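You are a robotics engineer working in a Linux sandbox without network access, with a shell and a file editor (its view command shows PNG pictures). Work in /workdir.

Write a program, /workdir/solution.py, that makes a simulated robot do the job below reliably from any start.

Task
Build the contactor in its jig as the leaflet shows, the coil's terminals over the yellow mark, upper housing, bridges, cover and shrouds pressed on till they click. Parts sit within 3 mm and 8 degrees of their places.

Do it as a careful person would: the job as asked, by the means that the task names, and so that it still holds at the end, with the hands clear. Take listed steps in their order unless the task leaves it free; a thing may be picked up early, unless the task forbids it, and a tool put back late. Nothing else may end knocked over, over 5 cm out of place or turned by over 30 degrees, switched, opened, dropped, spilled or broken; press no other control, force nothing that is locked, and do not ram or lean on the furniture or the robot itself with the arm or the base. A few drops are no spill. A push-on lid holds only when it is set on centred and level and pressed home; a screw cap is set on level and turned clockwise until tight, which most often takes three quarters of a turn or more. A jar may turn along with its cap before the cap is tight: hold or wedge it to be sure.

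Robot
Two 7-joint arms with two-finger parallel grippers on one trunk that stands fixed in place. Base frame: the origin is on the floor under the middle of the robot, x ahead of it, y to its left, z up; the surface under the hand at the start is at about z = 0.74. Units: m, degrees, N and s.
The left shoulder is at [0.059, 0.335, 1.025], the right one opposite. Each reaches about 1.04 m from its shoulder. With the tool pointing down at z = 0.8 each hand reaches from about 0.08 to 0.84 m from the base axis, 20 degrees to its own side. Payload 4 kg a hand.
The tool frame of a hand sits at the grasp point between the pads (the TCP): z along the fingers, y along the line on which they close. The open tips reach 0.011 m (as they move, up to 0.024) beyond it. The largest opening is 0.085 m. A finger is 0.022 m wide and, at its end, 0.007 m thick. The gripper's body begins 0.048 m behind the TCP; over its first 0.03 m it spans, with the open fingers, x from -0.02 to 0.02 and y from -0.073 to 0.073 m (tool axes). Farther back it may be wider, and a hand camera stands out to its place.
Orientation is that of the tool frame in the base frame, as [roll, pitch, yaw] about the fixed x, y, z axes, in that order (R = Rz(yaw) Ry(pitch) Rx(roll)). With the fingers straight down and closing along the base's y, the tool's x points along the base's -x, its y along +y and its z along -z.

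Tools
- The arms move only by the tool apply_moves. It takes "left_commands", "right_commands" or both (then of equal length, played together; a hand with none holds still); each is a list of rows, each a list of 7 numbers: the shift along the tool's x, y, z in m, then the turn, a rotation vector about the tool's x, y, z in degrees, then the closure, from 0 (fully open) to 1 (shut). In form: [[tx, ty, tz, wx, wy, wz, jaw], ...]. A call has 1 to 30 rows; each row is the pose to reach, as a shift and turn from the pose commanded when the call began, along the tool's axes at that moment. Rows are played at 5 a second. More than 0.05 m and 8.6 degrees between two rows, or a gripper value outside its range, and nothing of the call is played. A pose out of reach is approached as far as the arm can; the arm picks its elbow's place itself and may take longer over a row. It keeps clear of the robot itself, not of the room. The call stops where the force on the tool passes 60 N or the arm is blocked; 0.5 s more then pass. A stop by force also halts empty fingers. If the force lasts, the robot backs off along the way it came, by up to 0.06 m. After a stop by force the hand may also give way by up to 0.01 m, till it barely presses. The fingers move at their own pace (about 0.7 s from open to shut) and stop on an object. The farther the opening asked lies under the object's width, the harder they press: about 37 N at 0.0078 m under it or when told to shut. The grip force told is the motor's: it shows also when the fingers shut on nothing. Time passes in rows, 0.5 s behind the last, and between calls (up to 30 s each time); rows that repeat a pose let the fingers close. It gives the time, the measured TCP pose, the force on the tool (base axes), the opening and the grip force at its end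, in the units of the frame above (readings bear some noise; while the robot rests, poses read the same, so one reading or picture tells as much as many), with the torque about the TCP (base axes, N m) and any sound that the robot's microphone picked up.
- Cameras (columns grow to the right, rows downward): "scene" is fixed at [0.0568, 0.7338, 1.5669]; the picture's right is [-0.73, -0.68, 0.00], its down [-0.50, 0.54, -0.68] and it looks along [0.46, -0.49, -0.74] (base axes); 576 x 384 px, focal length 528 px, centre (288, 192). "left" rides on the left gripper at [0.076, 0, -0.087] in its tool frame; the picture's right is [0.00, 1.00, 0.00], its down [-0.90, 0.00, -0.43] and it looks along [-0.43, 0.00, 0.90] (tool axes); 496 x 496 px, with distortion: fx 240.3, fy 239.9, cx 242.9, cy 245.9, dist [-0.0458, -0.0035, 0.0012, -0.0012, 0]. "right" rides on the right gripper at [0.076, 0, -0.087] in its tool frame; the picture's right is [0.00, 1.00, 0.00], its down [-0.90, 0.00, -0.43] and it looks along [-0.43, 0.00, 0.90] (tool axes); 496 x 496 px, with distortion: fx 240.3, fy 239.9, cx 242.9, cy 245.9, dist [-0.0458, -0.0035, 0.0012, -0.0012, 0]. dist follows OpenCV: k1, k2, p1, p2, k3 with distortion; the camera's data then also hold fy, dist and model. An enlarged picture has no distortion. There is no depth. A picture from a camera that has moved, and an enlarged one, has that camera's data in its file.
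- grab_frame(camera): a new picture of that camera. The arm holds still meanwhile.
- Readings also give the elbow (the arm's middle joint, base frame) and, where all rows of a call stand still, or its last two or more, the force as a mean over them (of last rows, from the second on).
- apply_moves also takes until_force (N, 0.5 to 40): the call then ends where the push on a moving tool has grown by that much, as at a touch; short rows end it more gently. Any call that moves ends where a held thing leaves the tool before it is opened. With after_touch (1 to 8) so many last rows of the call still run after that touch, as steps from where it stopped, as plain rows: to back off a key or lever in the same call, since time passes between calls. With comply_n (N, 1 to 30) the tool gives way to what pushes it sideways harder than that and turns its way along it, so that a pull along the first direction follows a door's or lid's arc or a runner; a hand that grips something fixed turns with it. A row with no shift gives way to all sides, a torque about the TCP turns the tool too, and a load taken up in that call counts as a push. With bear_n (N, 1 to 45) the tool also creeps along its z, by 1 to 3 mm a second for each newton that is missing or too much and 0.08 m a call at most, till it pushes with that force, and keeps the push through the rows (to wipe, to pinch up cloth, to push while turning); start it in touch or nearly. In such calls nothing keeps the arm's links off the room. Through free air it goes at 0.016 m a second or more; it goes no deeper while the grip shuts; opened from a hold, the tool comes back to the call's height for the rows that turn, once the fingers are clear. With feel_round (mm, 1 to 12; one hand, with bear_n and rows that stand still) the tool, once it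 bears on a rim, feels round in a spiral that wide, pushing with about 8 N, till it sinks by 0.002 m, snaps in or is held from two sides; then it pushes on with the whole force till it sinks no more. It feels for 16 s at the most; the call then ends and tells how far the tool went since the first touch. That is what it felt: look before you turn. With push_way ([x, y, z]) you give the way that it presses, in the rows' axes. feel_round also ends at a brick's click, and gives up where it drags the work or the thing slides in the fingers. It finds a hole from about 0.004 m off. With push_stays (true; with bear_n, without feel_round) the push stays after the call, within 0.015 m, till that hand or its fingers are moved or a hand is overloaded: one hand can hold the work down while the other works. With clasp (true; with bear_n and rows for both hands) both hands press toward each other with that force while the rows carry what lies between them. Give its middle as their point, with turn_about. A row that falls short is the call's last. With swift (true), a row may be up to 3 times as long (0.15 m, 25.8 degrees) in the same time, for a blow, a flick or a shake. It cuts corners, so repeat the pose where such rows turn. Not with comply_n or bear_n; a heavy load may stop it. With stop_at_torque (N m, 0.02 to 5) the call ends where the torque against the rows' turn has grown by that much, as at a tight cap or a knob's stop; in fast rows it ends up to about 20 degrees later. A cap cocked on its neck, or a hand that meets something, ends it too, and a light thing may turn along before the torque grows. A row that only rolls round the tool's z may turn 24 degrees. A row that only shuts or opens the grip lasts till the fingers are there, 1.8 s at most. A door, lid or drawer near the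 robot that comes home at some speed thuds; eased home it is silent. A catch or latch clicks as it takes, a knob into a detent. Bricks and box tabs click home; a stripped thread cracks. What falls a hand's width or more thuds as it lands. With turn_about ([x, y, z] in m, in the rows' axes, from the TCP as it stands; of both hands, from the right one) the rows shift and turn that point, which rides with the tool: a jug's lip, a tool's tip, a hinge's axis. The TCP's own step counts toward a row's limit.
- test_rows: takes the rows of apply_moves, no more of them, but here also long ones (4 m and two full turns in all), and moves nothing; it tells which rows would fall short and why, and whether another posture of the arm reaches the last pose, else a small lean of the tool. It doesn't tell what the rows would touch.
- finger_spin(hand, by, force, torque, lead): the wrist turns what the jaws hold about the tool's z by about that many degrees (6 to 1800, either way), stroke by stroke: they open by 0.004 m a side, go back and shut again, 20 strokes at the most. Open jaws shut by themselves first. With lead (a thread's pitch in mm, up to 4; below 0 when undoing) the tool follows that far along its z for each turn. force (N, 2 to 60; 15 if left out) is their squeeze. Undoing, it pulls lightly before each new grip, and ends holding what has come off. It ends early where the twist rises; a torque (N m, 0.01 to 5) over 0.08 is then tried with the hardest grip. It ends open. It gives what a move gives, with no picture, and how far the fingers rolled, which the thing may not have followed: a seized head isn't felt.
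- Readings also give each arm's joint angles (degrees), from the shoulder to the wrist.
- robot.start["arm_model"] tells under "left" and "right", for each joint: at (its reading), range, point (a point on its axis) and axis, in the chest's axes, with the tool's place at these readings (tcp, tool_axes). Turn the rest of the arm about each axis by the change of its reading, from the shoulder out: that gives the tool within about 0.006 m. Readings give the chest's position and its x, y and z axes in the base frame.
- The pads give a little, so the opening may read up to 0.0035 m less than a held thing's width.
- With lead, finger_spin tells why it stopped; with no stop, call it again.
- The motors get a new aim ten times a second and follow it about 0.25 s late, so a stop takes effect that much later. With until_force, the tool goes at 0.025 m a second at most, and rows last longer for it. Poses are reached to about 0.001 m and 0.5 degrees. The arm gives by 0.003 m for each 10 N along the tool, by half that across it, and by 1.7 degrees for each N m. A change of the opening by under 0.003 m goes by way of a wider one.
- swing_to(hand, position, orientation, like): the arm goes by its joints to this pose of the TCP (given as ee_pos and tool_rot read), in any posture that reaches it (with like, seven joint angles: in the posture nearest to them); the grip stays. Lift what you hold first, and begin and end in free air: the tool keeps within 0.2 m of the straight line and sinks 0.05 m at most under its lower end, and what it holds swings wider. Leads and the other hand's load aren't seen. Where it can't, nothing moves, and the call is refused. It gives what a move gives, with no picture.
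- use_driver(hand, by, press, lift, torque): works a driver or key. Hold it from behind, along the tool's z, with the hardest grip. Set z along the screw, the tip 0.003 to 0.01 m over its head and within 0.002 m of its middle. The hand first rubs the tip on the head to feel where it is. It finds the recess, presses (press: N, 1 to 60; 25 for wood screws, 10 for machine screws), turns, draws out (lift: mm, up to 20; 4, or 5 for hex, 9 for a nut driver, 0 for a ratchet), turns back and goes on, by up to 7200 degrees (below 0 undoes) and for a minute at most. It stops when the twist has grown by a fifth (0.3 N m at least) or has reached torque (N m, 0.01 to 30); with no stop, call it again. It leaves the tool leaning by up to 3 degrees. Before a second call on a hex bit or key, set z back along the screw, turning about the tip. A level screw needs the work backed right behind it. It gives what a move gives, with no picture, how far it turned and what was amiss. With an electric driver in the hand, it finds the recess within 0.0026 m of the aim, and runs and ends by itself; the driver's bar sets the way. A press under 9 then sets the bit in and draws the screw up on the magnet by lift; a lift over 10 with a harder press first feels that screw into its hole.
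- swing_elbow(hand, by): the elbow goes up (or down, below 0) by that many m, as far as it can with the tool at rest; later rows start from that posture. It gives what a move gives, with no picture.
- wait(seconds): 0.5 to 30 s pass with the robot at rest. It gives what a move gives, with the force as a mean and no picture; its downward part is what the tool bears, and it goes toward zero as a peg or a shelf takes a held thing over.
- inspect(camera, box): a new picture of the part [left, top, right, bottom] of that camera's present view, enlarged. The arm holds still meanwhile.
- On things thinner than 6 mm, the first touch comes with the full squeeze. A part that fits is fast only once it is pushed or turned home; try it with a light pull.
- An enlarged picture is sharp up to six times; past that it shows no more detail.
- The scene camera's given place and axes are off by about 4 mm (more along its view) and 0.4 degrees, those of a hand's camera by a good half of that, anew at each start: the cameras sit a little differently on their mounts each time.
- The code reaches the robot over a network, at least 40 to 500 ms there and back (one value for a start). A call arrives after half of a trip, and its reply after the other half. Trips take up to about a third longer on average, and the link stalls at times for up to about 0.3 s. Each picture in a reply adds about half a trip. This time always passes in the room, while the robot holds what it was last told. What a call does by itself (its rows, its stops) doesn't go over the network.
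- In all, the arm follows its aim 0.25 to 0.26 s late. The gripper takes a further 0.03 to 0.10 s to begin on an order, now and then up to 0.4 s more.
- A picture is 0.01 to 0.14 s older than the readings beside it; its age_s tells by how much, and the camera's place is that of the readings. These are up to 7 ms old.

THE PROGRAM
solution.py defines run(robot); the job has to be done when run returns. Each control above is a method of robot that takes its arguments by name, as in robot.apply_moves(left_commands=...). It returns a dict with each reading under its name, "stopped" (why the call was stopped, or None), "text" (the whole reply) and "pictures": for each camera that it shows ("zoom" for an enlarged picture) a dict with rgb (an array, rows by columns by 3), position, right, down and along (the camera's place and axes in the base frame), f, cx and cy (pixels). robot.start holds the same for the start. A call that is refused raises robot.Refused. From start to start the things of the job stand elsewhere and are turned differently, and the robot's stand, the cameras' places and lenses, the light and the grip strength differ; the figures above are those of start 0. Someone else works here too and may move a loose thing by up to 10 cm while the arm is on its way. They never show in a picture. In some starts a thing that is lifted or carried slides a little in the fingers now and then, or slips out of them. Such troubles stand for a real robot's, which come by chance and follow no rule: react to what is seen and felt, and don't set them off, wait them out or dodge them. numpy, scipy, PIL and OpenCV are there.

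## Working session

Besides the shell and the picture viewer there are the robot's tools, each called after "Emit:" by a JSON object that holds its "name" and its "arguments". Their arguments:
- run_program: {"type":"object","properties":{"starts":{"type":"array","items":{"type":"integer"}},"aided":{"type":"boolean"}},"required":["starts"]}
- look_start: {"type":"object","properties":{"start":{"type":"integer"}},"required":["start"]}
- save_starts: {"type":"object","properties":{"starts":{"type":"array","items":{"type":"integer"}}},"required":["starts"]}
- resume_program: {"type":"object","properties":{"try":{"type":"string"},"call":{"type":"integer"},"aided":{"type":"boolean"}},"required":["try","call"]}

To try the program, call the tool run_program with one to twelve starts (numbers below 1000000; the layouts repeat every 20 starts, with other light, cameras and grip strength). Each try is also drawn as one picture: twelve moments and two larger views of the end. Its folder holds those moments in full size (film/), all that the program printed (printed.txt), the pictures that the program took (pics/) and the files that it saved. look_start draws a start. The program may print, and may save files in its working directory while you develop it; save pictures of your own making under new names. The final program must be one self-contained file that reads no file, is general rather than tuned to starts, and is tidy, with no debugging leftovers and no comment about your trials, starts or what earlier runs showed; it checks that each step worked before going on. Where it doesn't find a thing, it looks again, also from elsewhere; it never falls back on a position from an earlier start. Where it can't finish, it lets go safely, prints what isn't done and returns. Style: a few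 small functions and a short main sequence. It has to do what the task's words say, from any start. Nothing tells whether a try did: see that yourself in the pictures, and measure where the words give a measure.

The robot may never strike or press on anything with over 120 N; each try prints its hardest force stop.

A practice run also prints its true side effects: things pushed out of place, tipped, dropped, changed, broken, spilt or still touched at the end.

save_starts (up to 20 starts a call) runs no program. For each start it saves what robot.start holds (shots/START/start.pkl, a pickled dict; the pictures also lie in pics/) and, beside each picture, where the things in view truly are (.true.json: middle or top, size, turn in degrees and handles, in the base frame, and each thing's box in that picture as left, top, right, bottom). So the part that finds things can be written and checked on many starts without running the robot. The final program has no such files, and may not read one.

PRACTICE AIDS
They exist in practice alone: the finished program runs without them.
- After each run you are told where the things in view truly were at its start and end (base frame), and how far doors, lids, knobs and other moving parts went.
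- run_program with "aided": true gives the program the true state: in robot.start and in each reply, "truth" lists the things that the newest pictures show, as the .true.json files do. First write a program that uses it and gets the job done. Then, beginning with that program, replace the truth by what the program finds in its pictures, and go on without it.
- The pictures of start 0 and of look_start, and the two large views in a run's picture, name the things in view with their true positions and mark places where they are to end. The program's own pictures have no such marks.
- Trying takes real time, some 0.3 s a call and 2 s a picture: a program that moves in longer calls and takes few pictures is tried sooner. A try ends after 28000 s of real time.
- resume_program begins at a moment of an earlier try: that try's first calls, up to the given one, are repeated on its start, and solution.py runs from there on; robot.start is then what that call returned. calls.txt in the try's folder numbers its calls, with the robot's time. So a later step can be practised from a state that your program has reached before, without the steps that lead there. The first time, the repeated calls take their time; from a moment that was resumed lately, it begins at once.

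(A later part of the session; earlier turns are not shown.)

```bash
cd /workdir; cat src/c_vision.py src/d_hand.py
```

```text
# ------------------------------------------------------------------ vision

BINS = 12
MARGIN = 40
CLOSE = (3, 2.2, 1.6, 1.2, 0.9, 0.7, 0.6)
FREE = np.diag([0.3, 0.3, 0.3, 0.05, 0.05, 0.05])


class View:
    """An enlarged picture of a hand's camera."""

    def __init__(self, hand, picture):
        self.hand, self.tool, self.rgb = hand, hand.pose, picture["rgb"]
        self.f, self.centre = picture["f"], np.array([picture["cx"], picture["cy"]])
        self.size = np.array(self.rgb.shape[1::-1])
        self.memo = {}

    @property
    def camera(self):
        return self.tool @ self.hand.mount

    def pixels(self, points):
        """Where points given in the camera's axes show."""
        return self.centre + self.f * points[..., :2] / np.maximum(points[..., 2:], 1)

    def off_middle(self, points):
        """How far from the picture's middle points show; 1 at its rim."""
        return abs(2 * self.pixels(carry(inv(self.camera), points)) / self.size - 1).max(-1)

    def screened(self, points, screens):
        """Which points lie behind the screens, given as (boxes, pose)."""
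        behind = np.zeros(len(points), bool)
        for boxes, pose in screens:
            local = carry(inv(pose), np.vstack([points[~behind], self.camera[:3, 3]]))
            behind[~behind] = hidden(local[:-1], local[-1], boxes)
        return behind

    def blurred(self, sigma):
        return cv2.GaussianBlur(np.sqrt(self.rgb / np.float32(255) + 0.01), (0, 0), sigma)

    def colours(self):
        """A mask for each of the COLOURS."""
        red, green, blue = np.moveaxis(np.log((cv2.blur(self.rgb, (3, 3)) + 8.0) / (self.hand.white + 8)), 2, 0)
        tone = np.dstack([np.degrees(np.arctan2(green - blue, red - green)), np.hypot(green - blue, red - green), green])
        return [cv2.inRange(tone, span[::2], span[1::2]) / np.float32(255) for span in COLOURS.values()]

    def cues(self, cell):
        """Coarse maps, so many pixels to a cell, of edges in BINS directions and of colours."""
        if cell not in self.memo:
            image = self.blurred(max(0.7, cell / 4))
            gx, gy = (cv2.Scharr(image, -1, *way, scale=max(0.7, cell / 4) / 32) for way in ((1, 0), (0, 1)))
            power, cos, sin = ((part).sum(2) for part in (gx * gx + gy * gy, gy * gy - gx * gx, -2 * gx * gy))
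            ways = [np.maximum(cos * np.cos(a) + sin * np.sin(a), 0) ** 2 / (power + 0.014 ** 2) ** 2
                    for a in np.linspace(0, 2 * np.pi, BINS, endpoint=False, dtype=np.float32)]
            maps = np.array([cv2.resize(m, None, fx=1 / cell, fy=1 / cell, interpolation=cv2.INTER_AREA)
                             for m in ways + self.colours()])
            maps[:BINS] -= maps[:BINS].mean(0)
            maps = np.array([cv2.GaussianBlur(cv2.dilate(m, np.ones((3, 3))), (0, 0), 0.8) for m in maps])
            maps[BINS:] = 2 * maps[BINS:] - 2
            self.memo[cell] = np.pad(np.int8(maps * 60), [(0, 0)] + 2 * [(2 * MARGIN,) * 2])
        return self.memo[cell]

    def rate(self, shape, poses, shifts, grain):
        """How well the shape matches at each pose, moved by each shift, to within about the grain."""
        to_camera = inv(self.camera)
        local = to_camera @ poses
        middle = carry(local[0], [shape.middle])
        cell = max(2, round(grain * self.f / middle[0, 2]))
        maps = self.cues(cell)
        sight = ((inv(local)[:, :3, 3] - shape.middle) @ SIGHTS.T).argmax(1)
        edges, faces = (sample[sight] for sample in shape.samples)
        at = self.pixels(carry(local, np.hstack([shape.edges[edges], shape.faces[faces]])))
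        way = self.pixels(carry(local, shape.edges[edges] + shape.along[edges])) - at[:, :edges.shape[1]]
        layer = np.hstack([np.rint(np.arctan2(way[..., 1], way[..., 0]) * BINS / np.pi) % BINS, BINS + shape.paint[faces]])
        at = np.clip((at + 0.5) // cell + 2 * MARGIN, MARGIN, np.array(maps.shape[:0:-1]) - MARGIN - 1)
        moved = np.rint((self.pixels(middle + shifts @ to_camera[:3, :3].T) - self.pixels(middle)) / cell)
        index = (layer * maps[0].size + at @ [1, maps.shape[2]]).astype(int)
        offset = (np.clip(moved, -MARGIN, MARGIN) @ [1, maps.shape[2]]).astype(int)
        return np.array([maps.take(row[:, None] + offset).sum(0, np.int16) for row in index]) / (60 * edges.shape[1])

    def edge_near(self, at, normal, reach):
        """Offset along each normal of the best edge within reach (in pixels), and its strength from 0 to 1."""
        sigma = max(0.8, round(reach / 4) / 2)
        if ("blur", sigma) not in self.memo:
            self.memo["blur", sigma] = self.blurred(sigma)
        steps, pitch = np.linspace(-reach, reach, 25, retstep=True)
        lines = at[:, None] + steps[:, None] * normal[:, None]
        aside = 2.5 * sigma * normal[:, None, ::-1] * [1, -1]
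        profile = sum(cv2.remap(self.memo["blur", sigma], np.float32(lines + k * aside), None, cv2.INTER_LINEAR,
                                borderMode=cv2.BORDER_REPLICATE) for k in (-1, 0, 1))
        slope = norm(profile[:, 2:] - profile[:, :-2], axis=2) * sigma / (6 * pitch)
        before, here, after = slope[:, :-2], slope[:, 1:-1], slope[:, 2:]
        peak = here * ((here > before) & (here >= after))
        offset = steps[2:-2] + pitch * np.clip((before - after) / (2 * (before - 2 * here + after) - 1e-9), -0.5, 0.5)
        best = np.arange(len(at)), (peak / (peak + 0.03) * np.exp(-1.5 * (steps[2:-2] / reach) ** 2)).argmax(1)
        return offset[best], peak[best] ** 2 / (peak[best] ** 2 + 0.012 ** 2)

    def terms(self, shape, pose, reach, screens=()):
        """Rows for each edge point that shows: its miss, its weight, and how it follows the shape and the camera."""
        local = inv(self.camera) @ pose
        points, along = carry(local, shape.edges), shape.along @ local[:3, :3].T
        at, plane = self.pixels(points), np.cross(unit(points), along)
        shown = (norm(plane, axis=1) > 0.3) & (at > 3).all(1) & (at < self.size - 4).all(1)
        shown[shown] = ~self.screened(carry(pose, shape.edges[shown]), [(shape.boxes, pose), *screens])
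        if shown.sum() < 5:
            return np.zeros((0, 14))
        points, at, plane = points[shown], at[shown], unit(plane[shown])
        offset, weight = self.edge_near(at, unit(plane[:, :2]), reach * self.f / points[:, 2].mean())
        miss = offset * norm(plane[:, :2], axis=1) * points[:, 2] / self.f
        push = plane @ local[:3, :3]
        return np.c_[miss, weight, push, np.radians(np.cross(shape.edges[shown] - shape.middle, push)),
                     -plane, np.radians(np.cross(plane, points))]


def solve(terms, reach, stiffness):
    """The step that best removes the misses, caring little for those that do not agree."""
    miss, slopes, step = terms[:, 0], terms[:, 2:2 + len(stiffness)], np.zeros(len(stiffness))
    for _ in range(5):
        weighted = slopes.T * terms[:, 1] / (1 + ((miss - slopes @ step) / (0.3 * reach)) ** 2)
        step = np.linalg.solve(weighted @ slopes + stiffness, weighted @ miss)
    return step


def nudged(shape, pose, step):
    """The pose after a step about the shape's middle."""
    return pose @ frame(*shape.middle) @ twist(step) @ frame(*-shape.middle)


def refine(views, shape, pose, reaches=CLOSE, screens=(), stiffness=FREE):
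    """The pose near by that fits the pictures best, and the share of the shape's edges that are then found."""
    for reach in reaches:
        terms = np.vstack([view.terms(shape, pose, reach, screens) for view in views])
        pose = nudged(shape, pose, solve(terms, reach, stiffness))
    return pose, terms[:, 1] @ np.exp(-(2 * terms[:, 0] / reach) ** 2) / (len(terms) + 5)


def confined(way):
    """A stiffness that allows no shift along a direction, and no turn but about it."""
    across = np.outer(way, way)
    return FREE + 1e6 * np.block([[across, 0 * across], [0 * across, np.eye(3) - across]])


@cache
def attitudes(shape, tilt, grain, tipped=False):
    """Poses of the shape with its lowest point at the origin: upright or, if tipped, on any face; tilted up to so much."""
    step = min(24, np.degrees(3.5 * grain / shape.radius))
    poses = [frame(yaw=yaw) for yaw in np.arange(0, 360 / shape.turns, step / 1.5)]
    faces = shape.ups if tipped else UP[None]
    for up in [*faces[faces[:, 2] < 1], *sphere(step)[1:]]:
        if angle(faces, up).min() <= tilt + 0.1 and bearing(up) % 360 < 360 / shape.turns:
            poses += [frame(yaw=yaw) @ raised(up) for yaw in np.arange(0, 360, step)]
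    poses = np.array(poses)
    poses[:, :2, 3] = -carry(poses, [shape.middle])[:, 0, :2]
    poses[:, 2, 3] = -carry(poses, shape.corners)[..., 2].min(1)
    return poses


def best_poses(views, shape, poses, shifts, grain, count=1):
    """The shifted poses that match the pictures best, as (score, pose), no two turned alike."""
    scores = sum(view.rate(shape, poses, shifts, grain) for view in views) / len(views)
    tops, found = scores.max(1), []
    for _ in range(count):
        k = tops.argmax()
        found.append((tops[k], shifted(poses[k], shifts[scores[k].argmax()])))
        tops[np.einsum("nij,ij->n", poses[:, :3, :3], poses[k, :3, :3]) > 2.7] = -1
    return found


def judged(views, name, pose, reaches=CLOSE, screens=(), stiffness=FREE):
    """The thing that fits the pictures near a pose, scored by its edges and colours."""
    shape = SHAPES[name]
    pose, share = refine(views, shape, pose, reaches, screens, stiffness)
    match = np.mean([view.rate(shape, pose[None], np.zeros((1, 3)), reaches[-1]) for view in views])
    return Thing(name, pose, (share + match) / 2)


def ranked(things):
    return sorted(things, key=lambda thing: -thing.score)


def scan_large(views, name, turns, places, grain):
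    """Likely poses of something that spans several pictures, given its turns and places 25 mm apart."""
    shifts = lattice((-10, 10, -10, 10, 0, 0), grain)
    found = []
    for place in places:
        near = sorted(views, key=lambda view: view.off_middle([place]))[:4]
        (score, pose), = best_poses(near, SHAPES[name], frame(*place) @ turns, shifts, grain)
        found.append(Thing(name, pose, score))
    return ranked(found)


def scan(tiles, name, places, tilt, tipped, count, screens=()):
    """Likely poses of a part in pictures from high up, given places 40 mm apart."""
    def search(place, tile, turns):
        return *best_poses([tile], shape, frame(*place) @ turns, shifts, 1.4)[0], place, tile

    shape, shifts = SHAPES[name], lattice((-19.5, 19.5, -19.5, 19.5, 4, 4), 2.8)
    upright, tilted = attitudes(shape, 0, 1.6, tipped), attitudes(shape, tilt, 1.6, tipped)
    aside = np.array([tile.off_middle(places) + tile.screened(places, screens) for tile in tiles]).T
    rough = [search(place, tiles[off.argmin()], upright) for place, off in zip(places, aside) if off.min() < 1]
    closer = [search(place, tile, tilted) for _, _, place, tile in sorted(rough, key=lambda found: -found[0])[:count]]
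    return ranked(judged([tile], name, pose, (3, 2.2, 1.6, 1.2, 1.0)) for _, pose, _, tile in closer)


def laid_flat(shape, pose, floor):
    """The pose turned onto its nearest face and set on a floor."""
    up = pose[2, :3]
    level = nudged(shape, pose, [0, 0, 0, *turning(shape.ups[(shape.ups @ up).argmax()], up)])
    return shifted(level, UP * (floor - carry(level, shape.corners)[:, 2].min()))


def polished(views, thing, ways, stiffness=FREE):
    """The best of the fits that begin a step aside, since close edges are easily taken for each other."""
    return ranked([thing] + [judged(views, thing.name, shifted(thing.pose, way), CLOSE[3:], stiffness=stiffness)
                             for way in ways])[0]


def pin_down(views, part, tilt):
    """A part that is known to within about 10 mm, measured from close pictures."""
    name, shape, foot = part.name, part.shape, carry(part.pose, part.shape.corners)[:, 2].min()
    low, high = (foot - 22, foot + 12) if foot > TABLE + 20 else (TABLE - 1, TABLE + 9 + 8 * part.tipped)
    grain = max(1.0, shape.radius / 30)
    turns = frame(*part.middle[:2], (low + high) / 2) @ attitudes(shape, tilt, grain, part.tipped)
    shifts = lattice((-11, 11, -11, 11, (low - high) / 2, (high - low) / 2), 2 * grain)
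    starts = best_poses(views, shape, turns, shifts, grain, 6)
    best = polished(views, ranked(judged(views, name, pose) for _, pose in starts)[0], 1.5 * sphere(60))
    flat = [laid_flat(shape, best.pose, floor) for floor in (TABLE, TABLE + 8)]
    flat = ranked(judged(views, name, pose, stiffness=confined(pose[2, :3])) for pose in flat)[0]
    flat = polished(views, flat, lattice((-1.2, 1.2, -1.2, 1.2, 0, 0), 1.2), confined(flat.pose[2, :3]))
    return flat if flat.score > best.score - 0.04 else best


def loose_terms(view, shape, pose):
    """Terms for a pose that may be 10 mm off, by way of the pose that fits this view alone."""
    (_, own), = best_poses([view], shape, pose[None], lattice((-12, 12, -12, 12, 0, 0), 1), 1.5)
    own = refine([view], shape, own, CLOSE[:5])[0]
    terms = view.terms(shape, own, 1)
    terms[:, 0] += terms[:, 2:8] @ between(pose @ frame(*shape.middle), own @ frame(*shape.middle))
    return terms


def calibrate(hand, views, jig):
    """Correct the hand camera's place from pictures of the jig, and give the jig as this hand sees it."""
    pose = laid_flat(jig.shape, jig.pose, TABLE)
    for reach in (6, 4, 2, 1.5, 1, 1, 0.7, 0.7):
        terms = [loose_terms(view, jig.shape, pose) if reach > 3 else view.terms(jig.shape, pose, reach) for view in views]
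        step = solve(np.vstack(terms), reach, block_diag(confined(UP), FREE))
        pose, hand.mount = nudged(jig.shape, pose, step[:6]), hand.mount @ twist(step[6:])
    return judged(views, jig.name, pose, CLOSE[-2:], stiffness=confined(UP))


# ------------------------------------------------------------------ hands

MOUNT = frame(76, 0, -86.5, yaw=90, roll=-25.49)
FULL = 85.0
NOTHING = np.zeros((0, 3))


def tip_reach(opening):
    """How far the fingertips reach beyond the TCP."""
    return np.sqrt(57.15 ** 2 - (opening / 2 - 5.2) ** 2) - 32.8


def finger_boxes(opening):
    """The fingertips, and with room to spare the rest of the fingers, in the tool's axes."""
    y, z = opening / 2, tip_reach(opening)
    return np.reshape(both((-11, 11, y, y + 7, z - 7, z)) + both((-11, 11, y, y + 14, z - 38, z - 8))
                      + both((-21, 21, 0, min(y + 36, 76), -45, z - 38)), (-1, 3, 2))


def hand_points(opening):
    """Points that outline a hand, in the tool's axes."""
    body = [(-24, 24, -77, 77, -90, -43), (-66, 50, -48, 48, -210, -76), (50, 107, -22, 22, -125, -75),
            (30, 88, -50, 50, -170, -118)]
    steps = [(2.4, 3.5, 7)] * 2 + [(5.5, 7, 6)] * 2 + [14] * 2 + [24] * 4
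    return np.vstack([lattice(box, step) for box, step in zip([*finger_boxes(opening), *body], steps)])


def clearance(points, things, enough=20):
    """The least distance of each set of points from the table and the things, as far as it is under enough."""
    flat = points.reshape(-1, 3)
    room = np.minimum(flat[:, 2] - TABLE, enough)
    for thing in things:
        corners = carry(thing.pose, thing.shape.corners)
        near = np.flatnonzero(flat[:, 2] < corners[:, 2].max() + enough)
        near = near[((flat[near] > corners.min(0) - enough) & (flat[near] < corners.max(0) + enough)).all(1)]
        room[near] = np.minimum(room[near], -thing.hull_depth_of(flat[near]))
    return room.reshape(points.shape[:-1]).min(-1)


class Hand:
    """One arm with its gripper and camera."""

    def __init__(self, robot, side):
        self.robot, self.side = robot, side
        self.sign = 1 if side == "left" else -1
        self.shoulder = np.array([60, 335 * self.sign, 1025])
        self.mount, self.lens = MOUNT, robot.start["pictures"][side]
        pixels = self.lens["rgb"].reshape(-1, 3)
        self.white = np.median(pixels[pixels[:, 1] >= np.percentile(pixels[:, 1], 60)], axis=0)
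        self.opening = FULL
        self.load, self.heard = NOTHING, ""
        self.read(robot.start)

    def read(self, reply):
        roll, pitch, yaw = reply[self.side + "_tool_rot"]
        self.pose = frame(*np.multiply(reply[self.side + "_ee_pos"], 1000), yaw, pitch, roll)
        self.width = reply[self.side + "_gripper_width"] * 1000
        self.force = np.array(reply[self.side + "_ft_force"])
        self.joints = reply[self.side + "_joint angles"]
        self.heard += reply.get("heard") or ""
        return reply

    def wrist(self, pose):
        return pose[:3, 3] - 309.5 * pose[:3, 2] - self.shoulder

    def posture(self, pose):
        """Stretch of the arm, bend of the wrist and turn of the last joint at a pose, with the elbow up."""
        wrist = self.wrist(pose)
        stretch = norm(wrist)
        drop = np.degrees(np.arccos(np.clip((stretch ** 2 + 314.3 ** 2 - 420.8 ** 2) / (628.6 * stretch), -1, 1)))
        forearm = twist([0, 0, 0, *unit(np.cross(UP, wrist)) * drop])[:3, :3] @ unit(wrist)
        return stretch, angle(forearm, pose[:3, 2]), bearing(forearm @ pose[:3, :3])

    def strain(self, pose):
        """A cost for poses near the arm's limits; infinite beyond them."""
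        stretch, bend, turn = self.posture(pose)
        if not (255 < stretch < 726 and 18 < bend < 110 and abs(turn) < 160):
            return np.inf
        return max(0, stretch - 700) / 4 + max(0, abs(turn) - 110) / 3 + max(0, 35 - bend) / 2

    def play(self, poses, **options):
        """Play the poses as rows, with the present opening."""
        for first in range(0, len(poses), 30):
            rows = [[*(between(self.pose, pose) / [1000, 1000, 1000, 1, 1, 1]).tolist(), 1 - self.opening / FULL]
                    for pose in poses[first:first + 30]]
            reply = self.read(self.robot.apply_moves(**{self.side + "_commands": rows}, **options))
            if reply["stopped"]:
                break
        return reply

    def slide(self, goal, step=30, **options):
        """Go straight to a pose near by."""
        way = between(self.pose, goal)
        count = int(max(norm(way[:3]) / step, norm(way[3:]) / 7)) + 1
        return self.play([self.pose @ twist(way * k / count) for k in range(1, count + 1)], **options)

    def settle(self, goal, within=0.4):
        """Correct the pose in damped steps, since the joints stick and overshoot."""
        for _ in range(8):
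            way = between(self.pose, goal)
            if norm((goal - self.pose)[:2, 3]) < within and norm(way[:3]) < 1.5 and norm(way[3:]) < 0.6:
                break
            self.slide(self.pose @ twist(way * (0.9 if norm(way[:3]) > 2.5 else 0.45)))

    def set_opening(self, opening):
        self.opening = float(np.clip(opening, 0, FULL))
        return self.play([self.pose])

    def heading_and_lean(self, pose, turn):
        """A pose's heading, unwrapped to suit the last joint's turn, and its lean."""
        lean = turning(-UP, pose[:3, 2])
        middle = bearing(self.wrist(pose)) + turn
        return np.r_[middle + wrap(bearing((twist([0, 0, 0, *-lean]) @ pose)[:3, 0]) - middle), lean]

    def within_reach(self, pose):
        """The pose, drawn in or out till the arm reaches it."""
        wrist = self.wrist(pose)
        level = np.sqrt(max(np.clip(norm(wrist), 255, 728) ** 2 - wrist[2] ** 2, 1))
        return shifted(pose, np.r_[unit(wrist[:2]) * level - wrist[:2], 0])

    def pose_of(self, state):
        return self.within_reach(put(tool(state[3], state[4:]), state[:3]))

    def route(self, goal, things):
        """Poses that lead to the goal over the things in the way; with a load, as low as is safe."""
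        def divided(a, b):
            count = max(norm((b - a)[:3]) / pace, (abs(b - a)[3] + norm((b - a)[4:])) / 7, 0.1)
            return np.linspace(a, b, int(np.ceil(count)) + 1)

        points = np.vstack([hand_points(max(self.opening, self.width)), self.load])
        pace = 25 if len(self.load) else 35
        ends = np.array([np.r_[self.pose[:3, 3], self.heading_and_lean(self.pose, -self.sign * self.joints[6])],
                         np.r_[goal[:3, 3], self.heading_and_lean(goal, self.posture(goal)[2])]])
        states = divided(*ends)
        if len(self.load):
            states[:, 2] = ends[:, 2].min()
        for state in states[1:-1]:
            need = min(17, *norm((ends - state) * [1, 1, 0, 2, 2, 2, 2], axis=1))
            while clearance(carry(self.pose_of(state), points), things) < need:
                state[2] += 8
                if state[2] > 1150:
                    raise Trouble("no free way for the %s hand" % self.side)
        states[[0, -1], 2] = ends[:, 2]
        states[:, 2] = maximum_filter1d(states[:, 2], 3)
        corners = [ends[0], *states, ends[1]]
        return [self.pose_of(state) for a, b in zip(corners, corners[1:]) if norm(b - a) > 0.5
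                for state in divided(a, b)[1:]]

    def travel(self, goal, things):
        stopped = self.play(self.route(goal, things) + [goal])["stopped"]
        if not stopped and abs(wrap(self.joints[2])) > 35:
            self.read(self.robot.swing_elbow(hand=self.side, by=0.3))
        if stopped or norm(between(self.pose, goal)) > 8:
            raise Trouble("the %s hand did not get there (%s)" % (self.side, stopped))

    def park(self, things):
        rest = put(tool(self.sign * 30), (330, self.sign * 540, 1050))
        if norm(between(self.pose, rest)) > 20:
            self.travel(rest, things)

    def picture(self, box):
        """An enlarged picture of a box of the camera's view."""
        box = [int(np.clip(edge, 0, 496)) for edge in box]
        reply = self.robot.inspect(camera=self.side, box=box)
        self.heard += reply.get("heard") or ""
        return View(self, reply["pictures"]["zoom"])

    def picture_of(self, point, radius):
        """An enlarged picture of a ball around a point."""
        x, y, z = carry(inv(self.pose @ self.mount), [point])[0]
        spread = 1 + self.lens["dist"][0] * (x * x + y * y) / z ** 2
        u, v = self.lens["cx"] + self.lens["f"] * spread * x / z, self.lens["cy"] + self.lens["f"] * spread * y / z
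        half = max(42, self.lens["f"] * radius * norm([x, y, z]) / z ** 2)
        return self.picture([u - half, v - half, u + half, v + half])

    def vantage(self, point, spots, things, leans=(0, 12, 24), headings=range(0, 360, 20)):
        """The handiest tool poses, all turned alike, that have the point at the given spots of the tool frame."""
        outward = unit(np.cross(point - self.shoulder, UP))
        now = self.heading_and_lean(self.pose, -self.sign * self.joints[6])[0]
        options = []
        for heading, lean in product(headings, {*leans, *np.negative(leans)}):
            turned = tool(heading, outward * lean)
            poses = [put(turned, point - turned[:3, :3] @ spot) for spot in spots]
            swing = abs(self.heading_and_lean(poses[0], self.posture(poses[0])[2])[0] - now)
            options.append((max(map(self.strain, poses)) + abs(lean) + swing / 15, poses))
        for cost, poses in sorted(options, key=lambda option: option[0]):
            if cost < np.inf and all(clearance(carry(pose, hand_points(FULL)), things) > 15 for pose in poses):
                return poses
        return None
```

```bash
cd /workdir; cat src/e_bench.py src/f_plan.py
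```

```text
# ------------------------------------------------------------------ the bench

# The loose parts, the plainest to see first: how many there are, and how far they may lie tilted.
KIT = {"armature": (1, 18), "bobbin": (1, 18), "cover": (1, 18), "housing": (1, 18), "bridge": (3, 60),
       "contact": (6, 180), "spring": (1, 30), "shroud": (2, 18), "core": (1, 18)}

WHOLE_TABLE = lattice((260, 900, -620, 620, TABLE, TABLE), 40)
# Views of the jig: the hand's turn and lean, and where the jig is in the tool's axes.
CALIBRATION = [(-90, 0, (-10, 0, 110)), (-30, 0, (40, 0, 290)), (0, 18, (20, 0, 120)), (90, 0, (20, 0, 110)),
               (90, 22, (70, 20, 130))]


class Bench:
    """What stands on the table, as far as the hands have seen it."""

    def __init__(self, robot):
        self.robot, self.hands, self.move = robot, [Hand(robot, "left"), Hand(robot, "right")], None
        self.furniture, self.built, self.loose, self.last_look, self.misses = [], [], [], [], []

    def things(self, but=None):
        return [thing for thing in self.furniture + self.built + self.loose if thing is not but]

    def use(self, hand):
        """Get the other hand out of this one's way."""
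        for other in self.hands:
            if other is not hand:
                other.park(self.things())
        return hand

    def tile(self, hand, x, y):
        """A picture of a patch of the table from above the leaflet's height."""
        point = np.array([x, y, TABLE])
        poses = hand.vantage(point, [(52, 0, 315)], self.things(), headings=range(-60, 61, 20))
        if poses is None:
            return []
        hand.travel(poses[0], self.things())
        return [hand.picture_of(point, 160)]

    def survey(self):
        """Pictures of the whole table, and one wide picture of the far side from each hand."""
        tiles, wide = [], []
        for hand in self.hands:
            self.use(hand)
            for row, y in enumerate((525, 315, 105)):
                for x in (360, 560, 760)[::(-1) ** row]:
                    tiles += self.tile(hand, x, y * hand.sign)
            wide.append(hand.picture([0, 0, 496, 496]))
        return tiles, wide

    def find_furniture(self, tiles, wide):
        def facing(roll, step):
            return np.array([frame(yaw=yaw, roll=roll) for yaw in np.arange(-116, -63, step)])

        places = lattice((550, 950, -400, 400, TABLE, TABLE), 25)
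        pose = scan_large(wide, "leaflet", facing(60.5, 2), places, 5)[0].pose
        self.furniture = [judged(wide, "leaflet", pose, (12, 9, 6, 4, 3), stiffness=confined(pose[2, :3]))]
        mats = scan_large(tiles, "mat", facing(0, 2), lattice((375, 750, -500, 500, TABLE, TABLE), 25), 4)
        for mat in mats[0], next(mat for mat in mats if norm(mat.middle - mats[0].middle) > 300):
            self.furniture.append(judged(tiles, "mat", mat.pose, (6, 4, 3, 2), stiffness=confined(UP)))
        places = lattice((400, 720, -280, 280, TABLE, TABLE), 40)
        self.built = scan(tiles, "base", places, 0, False, 3)[:1]

    def calibrate(self, hand, tiles):
        """Look at the jig from several sides and heights, to learn how the hand's camera sits on its mount."""
        jig = self.built[0]
        views = [tile for tile in tiles if tile.hand is hand and tile.off_middle([jig.middle]) < 0.9]
        ahead = bearing(jig.middle - hand.shoulder)
        for turn, lean, spot in CALIBRATION:
            headings = ahead + turn * hand.sign + np.array([-15, 0, 15])
            for pose in hand.vantage(jig.middle, [spot], self.things(), (lean, lean + 8, lean + 16), headings) or []:
                hand.travel(pose, self.things())
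                views.append(hand.picture_of(jig.middle, 90))
        self.built[0] = calibrate(hand, views, jig)

    def on_table(self, places):
        """Those of the places on the table that nothing known stands on."""
        return places[np.all([thing.depth_of(places + 10 * UP) < (-12 if thing.name == "leaflet" else 10)
                              for thing in self.things() if thing.name != "mat"], axis=0)]

    def on_work(self):
        """Places on the jig and on what is built in it."""
        points = carry(self.built[0].pose, lattice((-72, 72, -48, 48, -2, 110), (24, 24, 4)))
        solid = np.any([thing.hull_depth_of(points) > -1 for thing in self.built], axis=0)
        return points[solid & ~np.roll(solid, -1)]

    def has_room(self, part):
        """Whether a part can be where it seems to be, clear of the known things; only a fallen one lies on the work."""
        return (all(thing.depth_of(part.column).max() < -3 for thing in self.loose + self.furniture[:1])
                and all((thing.hull_depth_of if part.tipped and thing.name != part.name else thing.depth_of)(
                    [part.middle]) < 0 for thing in self.built))

    def find_parts(self, tiles, name, places, tipped=False):
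        """Add the parts of this name that are not known yet and show in the tiles; fallen ones, if tipped."""
        count, tilt = KIT[name]
        count -= sum(thing.name == name for thing in self.things())
        screens = [(leaflet.shape.hull, leaflet.pose) for leaflet in self.furniture[:1]]
        found = [part for area in [self.on_table(places)] + [self.on_work()] * tipped if count
                 for part in scan(tiles, name, area, tilt, tipped, 10 + 4 * count, screens)]
        for part in sorted(found, key=lambda part: 0.25 * self.on_label(part) - part.score):
            part.tipped = tipped
            if count and part.score > 0.4 and self.has_room(part) and not self.ruled_out(part):
                self.loose.append(part)
                count -= 1

    def take_stock(self, tiles):
        self.loose = []
        for name in KIT:
            self.find_parts(tiles, name, WHOLE_TABLE)

    def ruled_out(self, part):
        """Whether two close looks have not found such a part there."""
        return sum(name == part.name and norm(spot - part.middle) < 15 for name, spot in self.misses) > 1

    def on_label(self, part):
        """Whether the part lies on a mat's label, whose letters can pass for edges."""
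        spots = [carry(inv(mat.pose), [part.middle])[0] for mat in self.furniture[1:]]
        return any(abs(x) < 62 and abs(y + 130) < 10 for x, y, _ in spots)

    def look_at(self, hand, point, radius):
        """Two close pictures of a ball around a point, from different sides."""
        for farther in np.array([1, 1.5, 2.2]) * max(1, radius / 60):
            poses = hand.vantage(point, [(15, 65, 85 * farther), (70, -60, 90 * farther)], self.things())
            if poses:
                return [hand.travel(pose, self.things()) or hand.picture_of(point, radius) for pose in poses]
        raise Trouble("the %s hand finds no place to look from" % hand.side)

    def nearest_hand(self, point):
        return self.use(min(self.hands, key=lambda hand: norm(point - hand.shoulder)))

    def search(self, name, point=None):
        """Look for a missing part around a point or, with none, for all loose parts on the whole table."""
        if point is None:
            tiles, places = self.survey()[0], WHOLE_TABLE
            self.take_stock(tiles)
        else:
            tiles = self.tile(self.nearest_hand(point), *point[:2])
            places = lattice((-120, 120, -120, 120, TABLE, TABLE), 40) + point * [1, 1, 0]
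        self.find_parts(tiles, name, places, True)
        note("search", name, point, [p for p in self.loose if p.name == name])

    def locate(self, name):
        """The loose part of this name that lies nearest to the jig, measured closely; gives it and the hand."""
        def turn_of(part):
            return part.failures * 1000 + norm(part.middle - self.built[0].middle) if part.score > 0 else 0

        for _ in range(5):
            if not any(part.name == name for part in self.loose):
                self.search(name)
            part = min((part for part in self.loose if part.name == name), key=turn_of, default=None)
            if part is None:
                break
            if part.score > 0:
                hand = self.nearest_hand(part.middle)
                seen = pin_down(self.look_at(hand, part.middle, part.shape.radius + 18), part, KIT[name][1])
                note("close", part, seen)
                if seen.score > 0.32:
                    part.pose, part.score = seen.pose, seen.score
                    self.loose = [other for other in self.loose if other is part or part.depth_of(other.column).max() < 0]
                    return part, hand
                self.misses.append((name, part.middle))
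            self.loose.remove(part)
            self.search(name, part.middle)
        raise Trouble("no %s is to be seen" % name)


# ------------------------------------------------------------------ grasps

# For each part, the axes along which the fingers may close, each with the box that they then pinch.
GRIPS = {
    "core": [(1, (-6.7, 6.7, -6.7, 6.7, 0, 29.5)), (0, (-25.8, 25.8, -6.7, 6.7, 0, 29.5))],
    "bobbin": [(1, (-13.2, 13.2, -23.1, 21, 17, 29.8)), (0, (-17.9, 17.9, -16.9, 16.9, 0, 29.8))],
    "spring": [(1, (-5, 5, -12.4, 12.4, 0, 12)), (2, (-12.4, 12.4, -12.4, 12.4, 0, 12))],
    "armature": [(1, (-4.5, 4.5, -21.8, 21.8, 31.6, 45.3)), (0, (-4.5, 4.5, -4.8, 4.8, 31.6, 45.3)),
                 (0, (-25.6, 25.6, -6.5, 6.5, 0.3, 26.6))],
    "housing": [(1, (-44, 44, -28, 28, 0, 37.2))],
    "contact": [(1, (-6.8, 6.8, -5.9, 5.9, 0, 14.4)), (0, (-6.8, 6.8, -5.9, 5.9, 0, 14.4))],
    "bridge": [(1, (-6, 6, -6, 6, 0, 13.2)), (0, (-6, 6, -6, 6, 0, 13.2))],
    "cover": [(1, (-26.3, 26.3, -27.8, 27.8, 0, 21.8)), (0, (-26.3, 26.3, -27.8, 27.8, 0, 21.8))],
    "shroud": [(1, (-8, 8, -27.9, 27.9, 13, 22.7)), (0, (-8, 8, -27.9, 27.9, 18.4, 22.7))],
}
GAP, RELEASE = 11, 5


class Grasp:
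    """A way to turn the tool against a part, and the places on its faces where the fingers may then pinch it."""

    def __init__(self, name, axis, box, sign, pitch):
        box, across = np.reshape(box, (3, 2)), sign * np.eye(3)[axis]
        along = twist([0, 0, 0, *across * pitch])[:3, :3] @ (-UP if axis < 2 else np.eye(3)[0])
        self.name, self.width = name, np.ptp(box[axis])
        self.centre = frame(*box.mean(1))
        self.centre[:3, :3] = np.c_[np.cross(across, along), across, along]
        self.face = carry(inv(self.centre), lattice(box, np.where(across, 1e4, 1)))

    @cached_property
    def holds(self):
        """Tool poses in the part's axes that pinch nothing else of it, and a cost for each."""
        x, _, z = self.face.T
        tips = lattice((-12, 12, 0, 0, z.min() + 4, min(z.max() + 2, z.min() + 25)), (3, 1, 1.2))
        area = ((abs(x - tips[:, :1]) < 10.5) & (z < tips[:, 2:] - 1)).sum(1) / 2.3
        poses = np.array([self.centre @ frame(*tip - UP * tip_reach(self.width)) for tip in tips])
        inside = depth_in(carry(poses, hand_points(self.width + 3)).reshape(-1, 3), SHAPES[self.name].hull)
        good = (area > 25) & (inside.reshape(len(poses), -1).max(1) < -0.6)
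        return poses[good], 600 / area[good] + 0.5 * abs(tips[good, 0])

    def crowding(self, pose, gap, things):
        """A cost for each hold, by the room that the open and the shut hand have with the part at a pose."""
        points = np.vstack([hand_points(self.width + gap), lattice(finger_boxes(self.width)[0], 4),
                            lattice(finger_boxes(self.width)[1], 4)])
        room = clearance(carry(pose @ self.holds[0], points), things, 4)
        return np.where(room > 0.6, 9 / np.maximum(room, 0.6) - 2.25, np.inf)


@cache
def grasps(name):
    return [Grasp(name, axis, box, sign, pitch) for axis, box in GRIPS[name]
            for sign in (1, -1) for pitch in np.arange(0, 360, 7.5)]


class Move:
    """A hand takes a part, seen as lying at the start, by a hold and sets it at a goal."""

    def __init__(self, hand, grasp, hold, start, goal, cost):
        self.hand, self.grasp, self.hold, self.start, self.goal, self.cost = hand, grasp, hold, start, goal, cost


def alike(name, pose):
    """The poses in which a part looks the same."""
    return [pose @ frame(yaw=yaw) for yaw in np.arange(0, 360, 360 / SHAPES[name].turns)]


def effort(hand, pose, grasp, lean):
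    """A cost for the arm's posture with a part at a pose; infinite where the tool leans by more than so much."""
    at = pose @ grasp.centre @ frame(z=-20)
    if angle(at[:3, 2], -UP) > lean or abs(at[2, 1]) > 0.55:
        return np.inf
    return max(hand.strain(at), hand.strain(shifted(at, 55 * UP))) + angle(at[:3, 2], -UP) / 5 + 20 * abs(at[2, 1])


def plan(hand, part, goals, lean, things):
    """The cheapest move of a part to one of the goals, given as (cost, pose); or None."""
    best = Move(hand, None, None, None, None, np.inf)
    options = [(effort(hand, start, grasp, 56), start, grasp)
               for start, grasp in product(alike(part.name, part.pose)[:6], grasps(part.name))]
    for first, start, grasp in sorted(options, key=lambda option: option[0]):
        if first >= best.cost or not len(grasp.holds[0]):
            continue
        ends = sorted(((extra + effort(hand, goal, grasp, lean), goal) for extra, goal in goals), key=lambda end: end[0])
        if first + ends[0][0] + grasp.holds[1].min() < best.cost:
            taking = first + grasp.holds[1] + grasp.crowding(start, GAP, things)
            for last, goal in ends[:8]:
                if last + taking.min() < best.cost:
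                    costs = last + taking + grasp.crowding(goal, RELEASE, things)
                    if costs.min() < best.cost:
                        best = Move(hand, grasp, grasp.holds[0][costs.argmin()], start, goal, costs.min())
    return best if best.grasp else None
```

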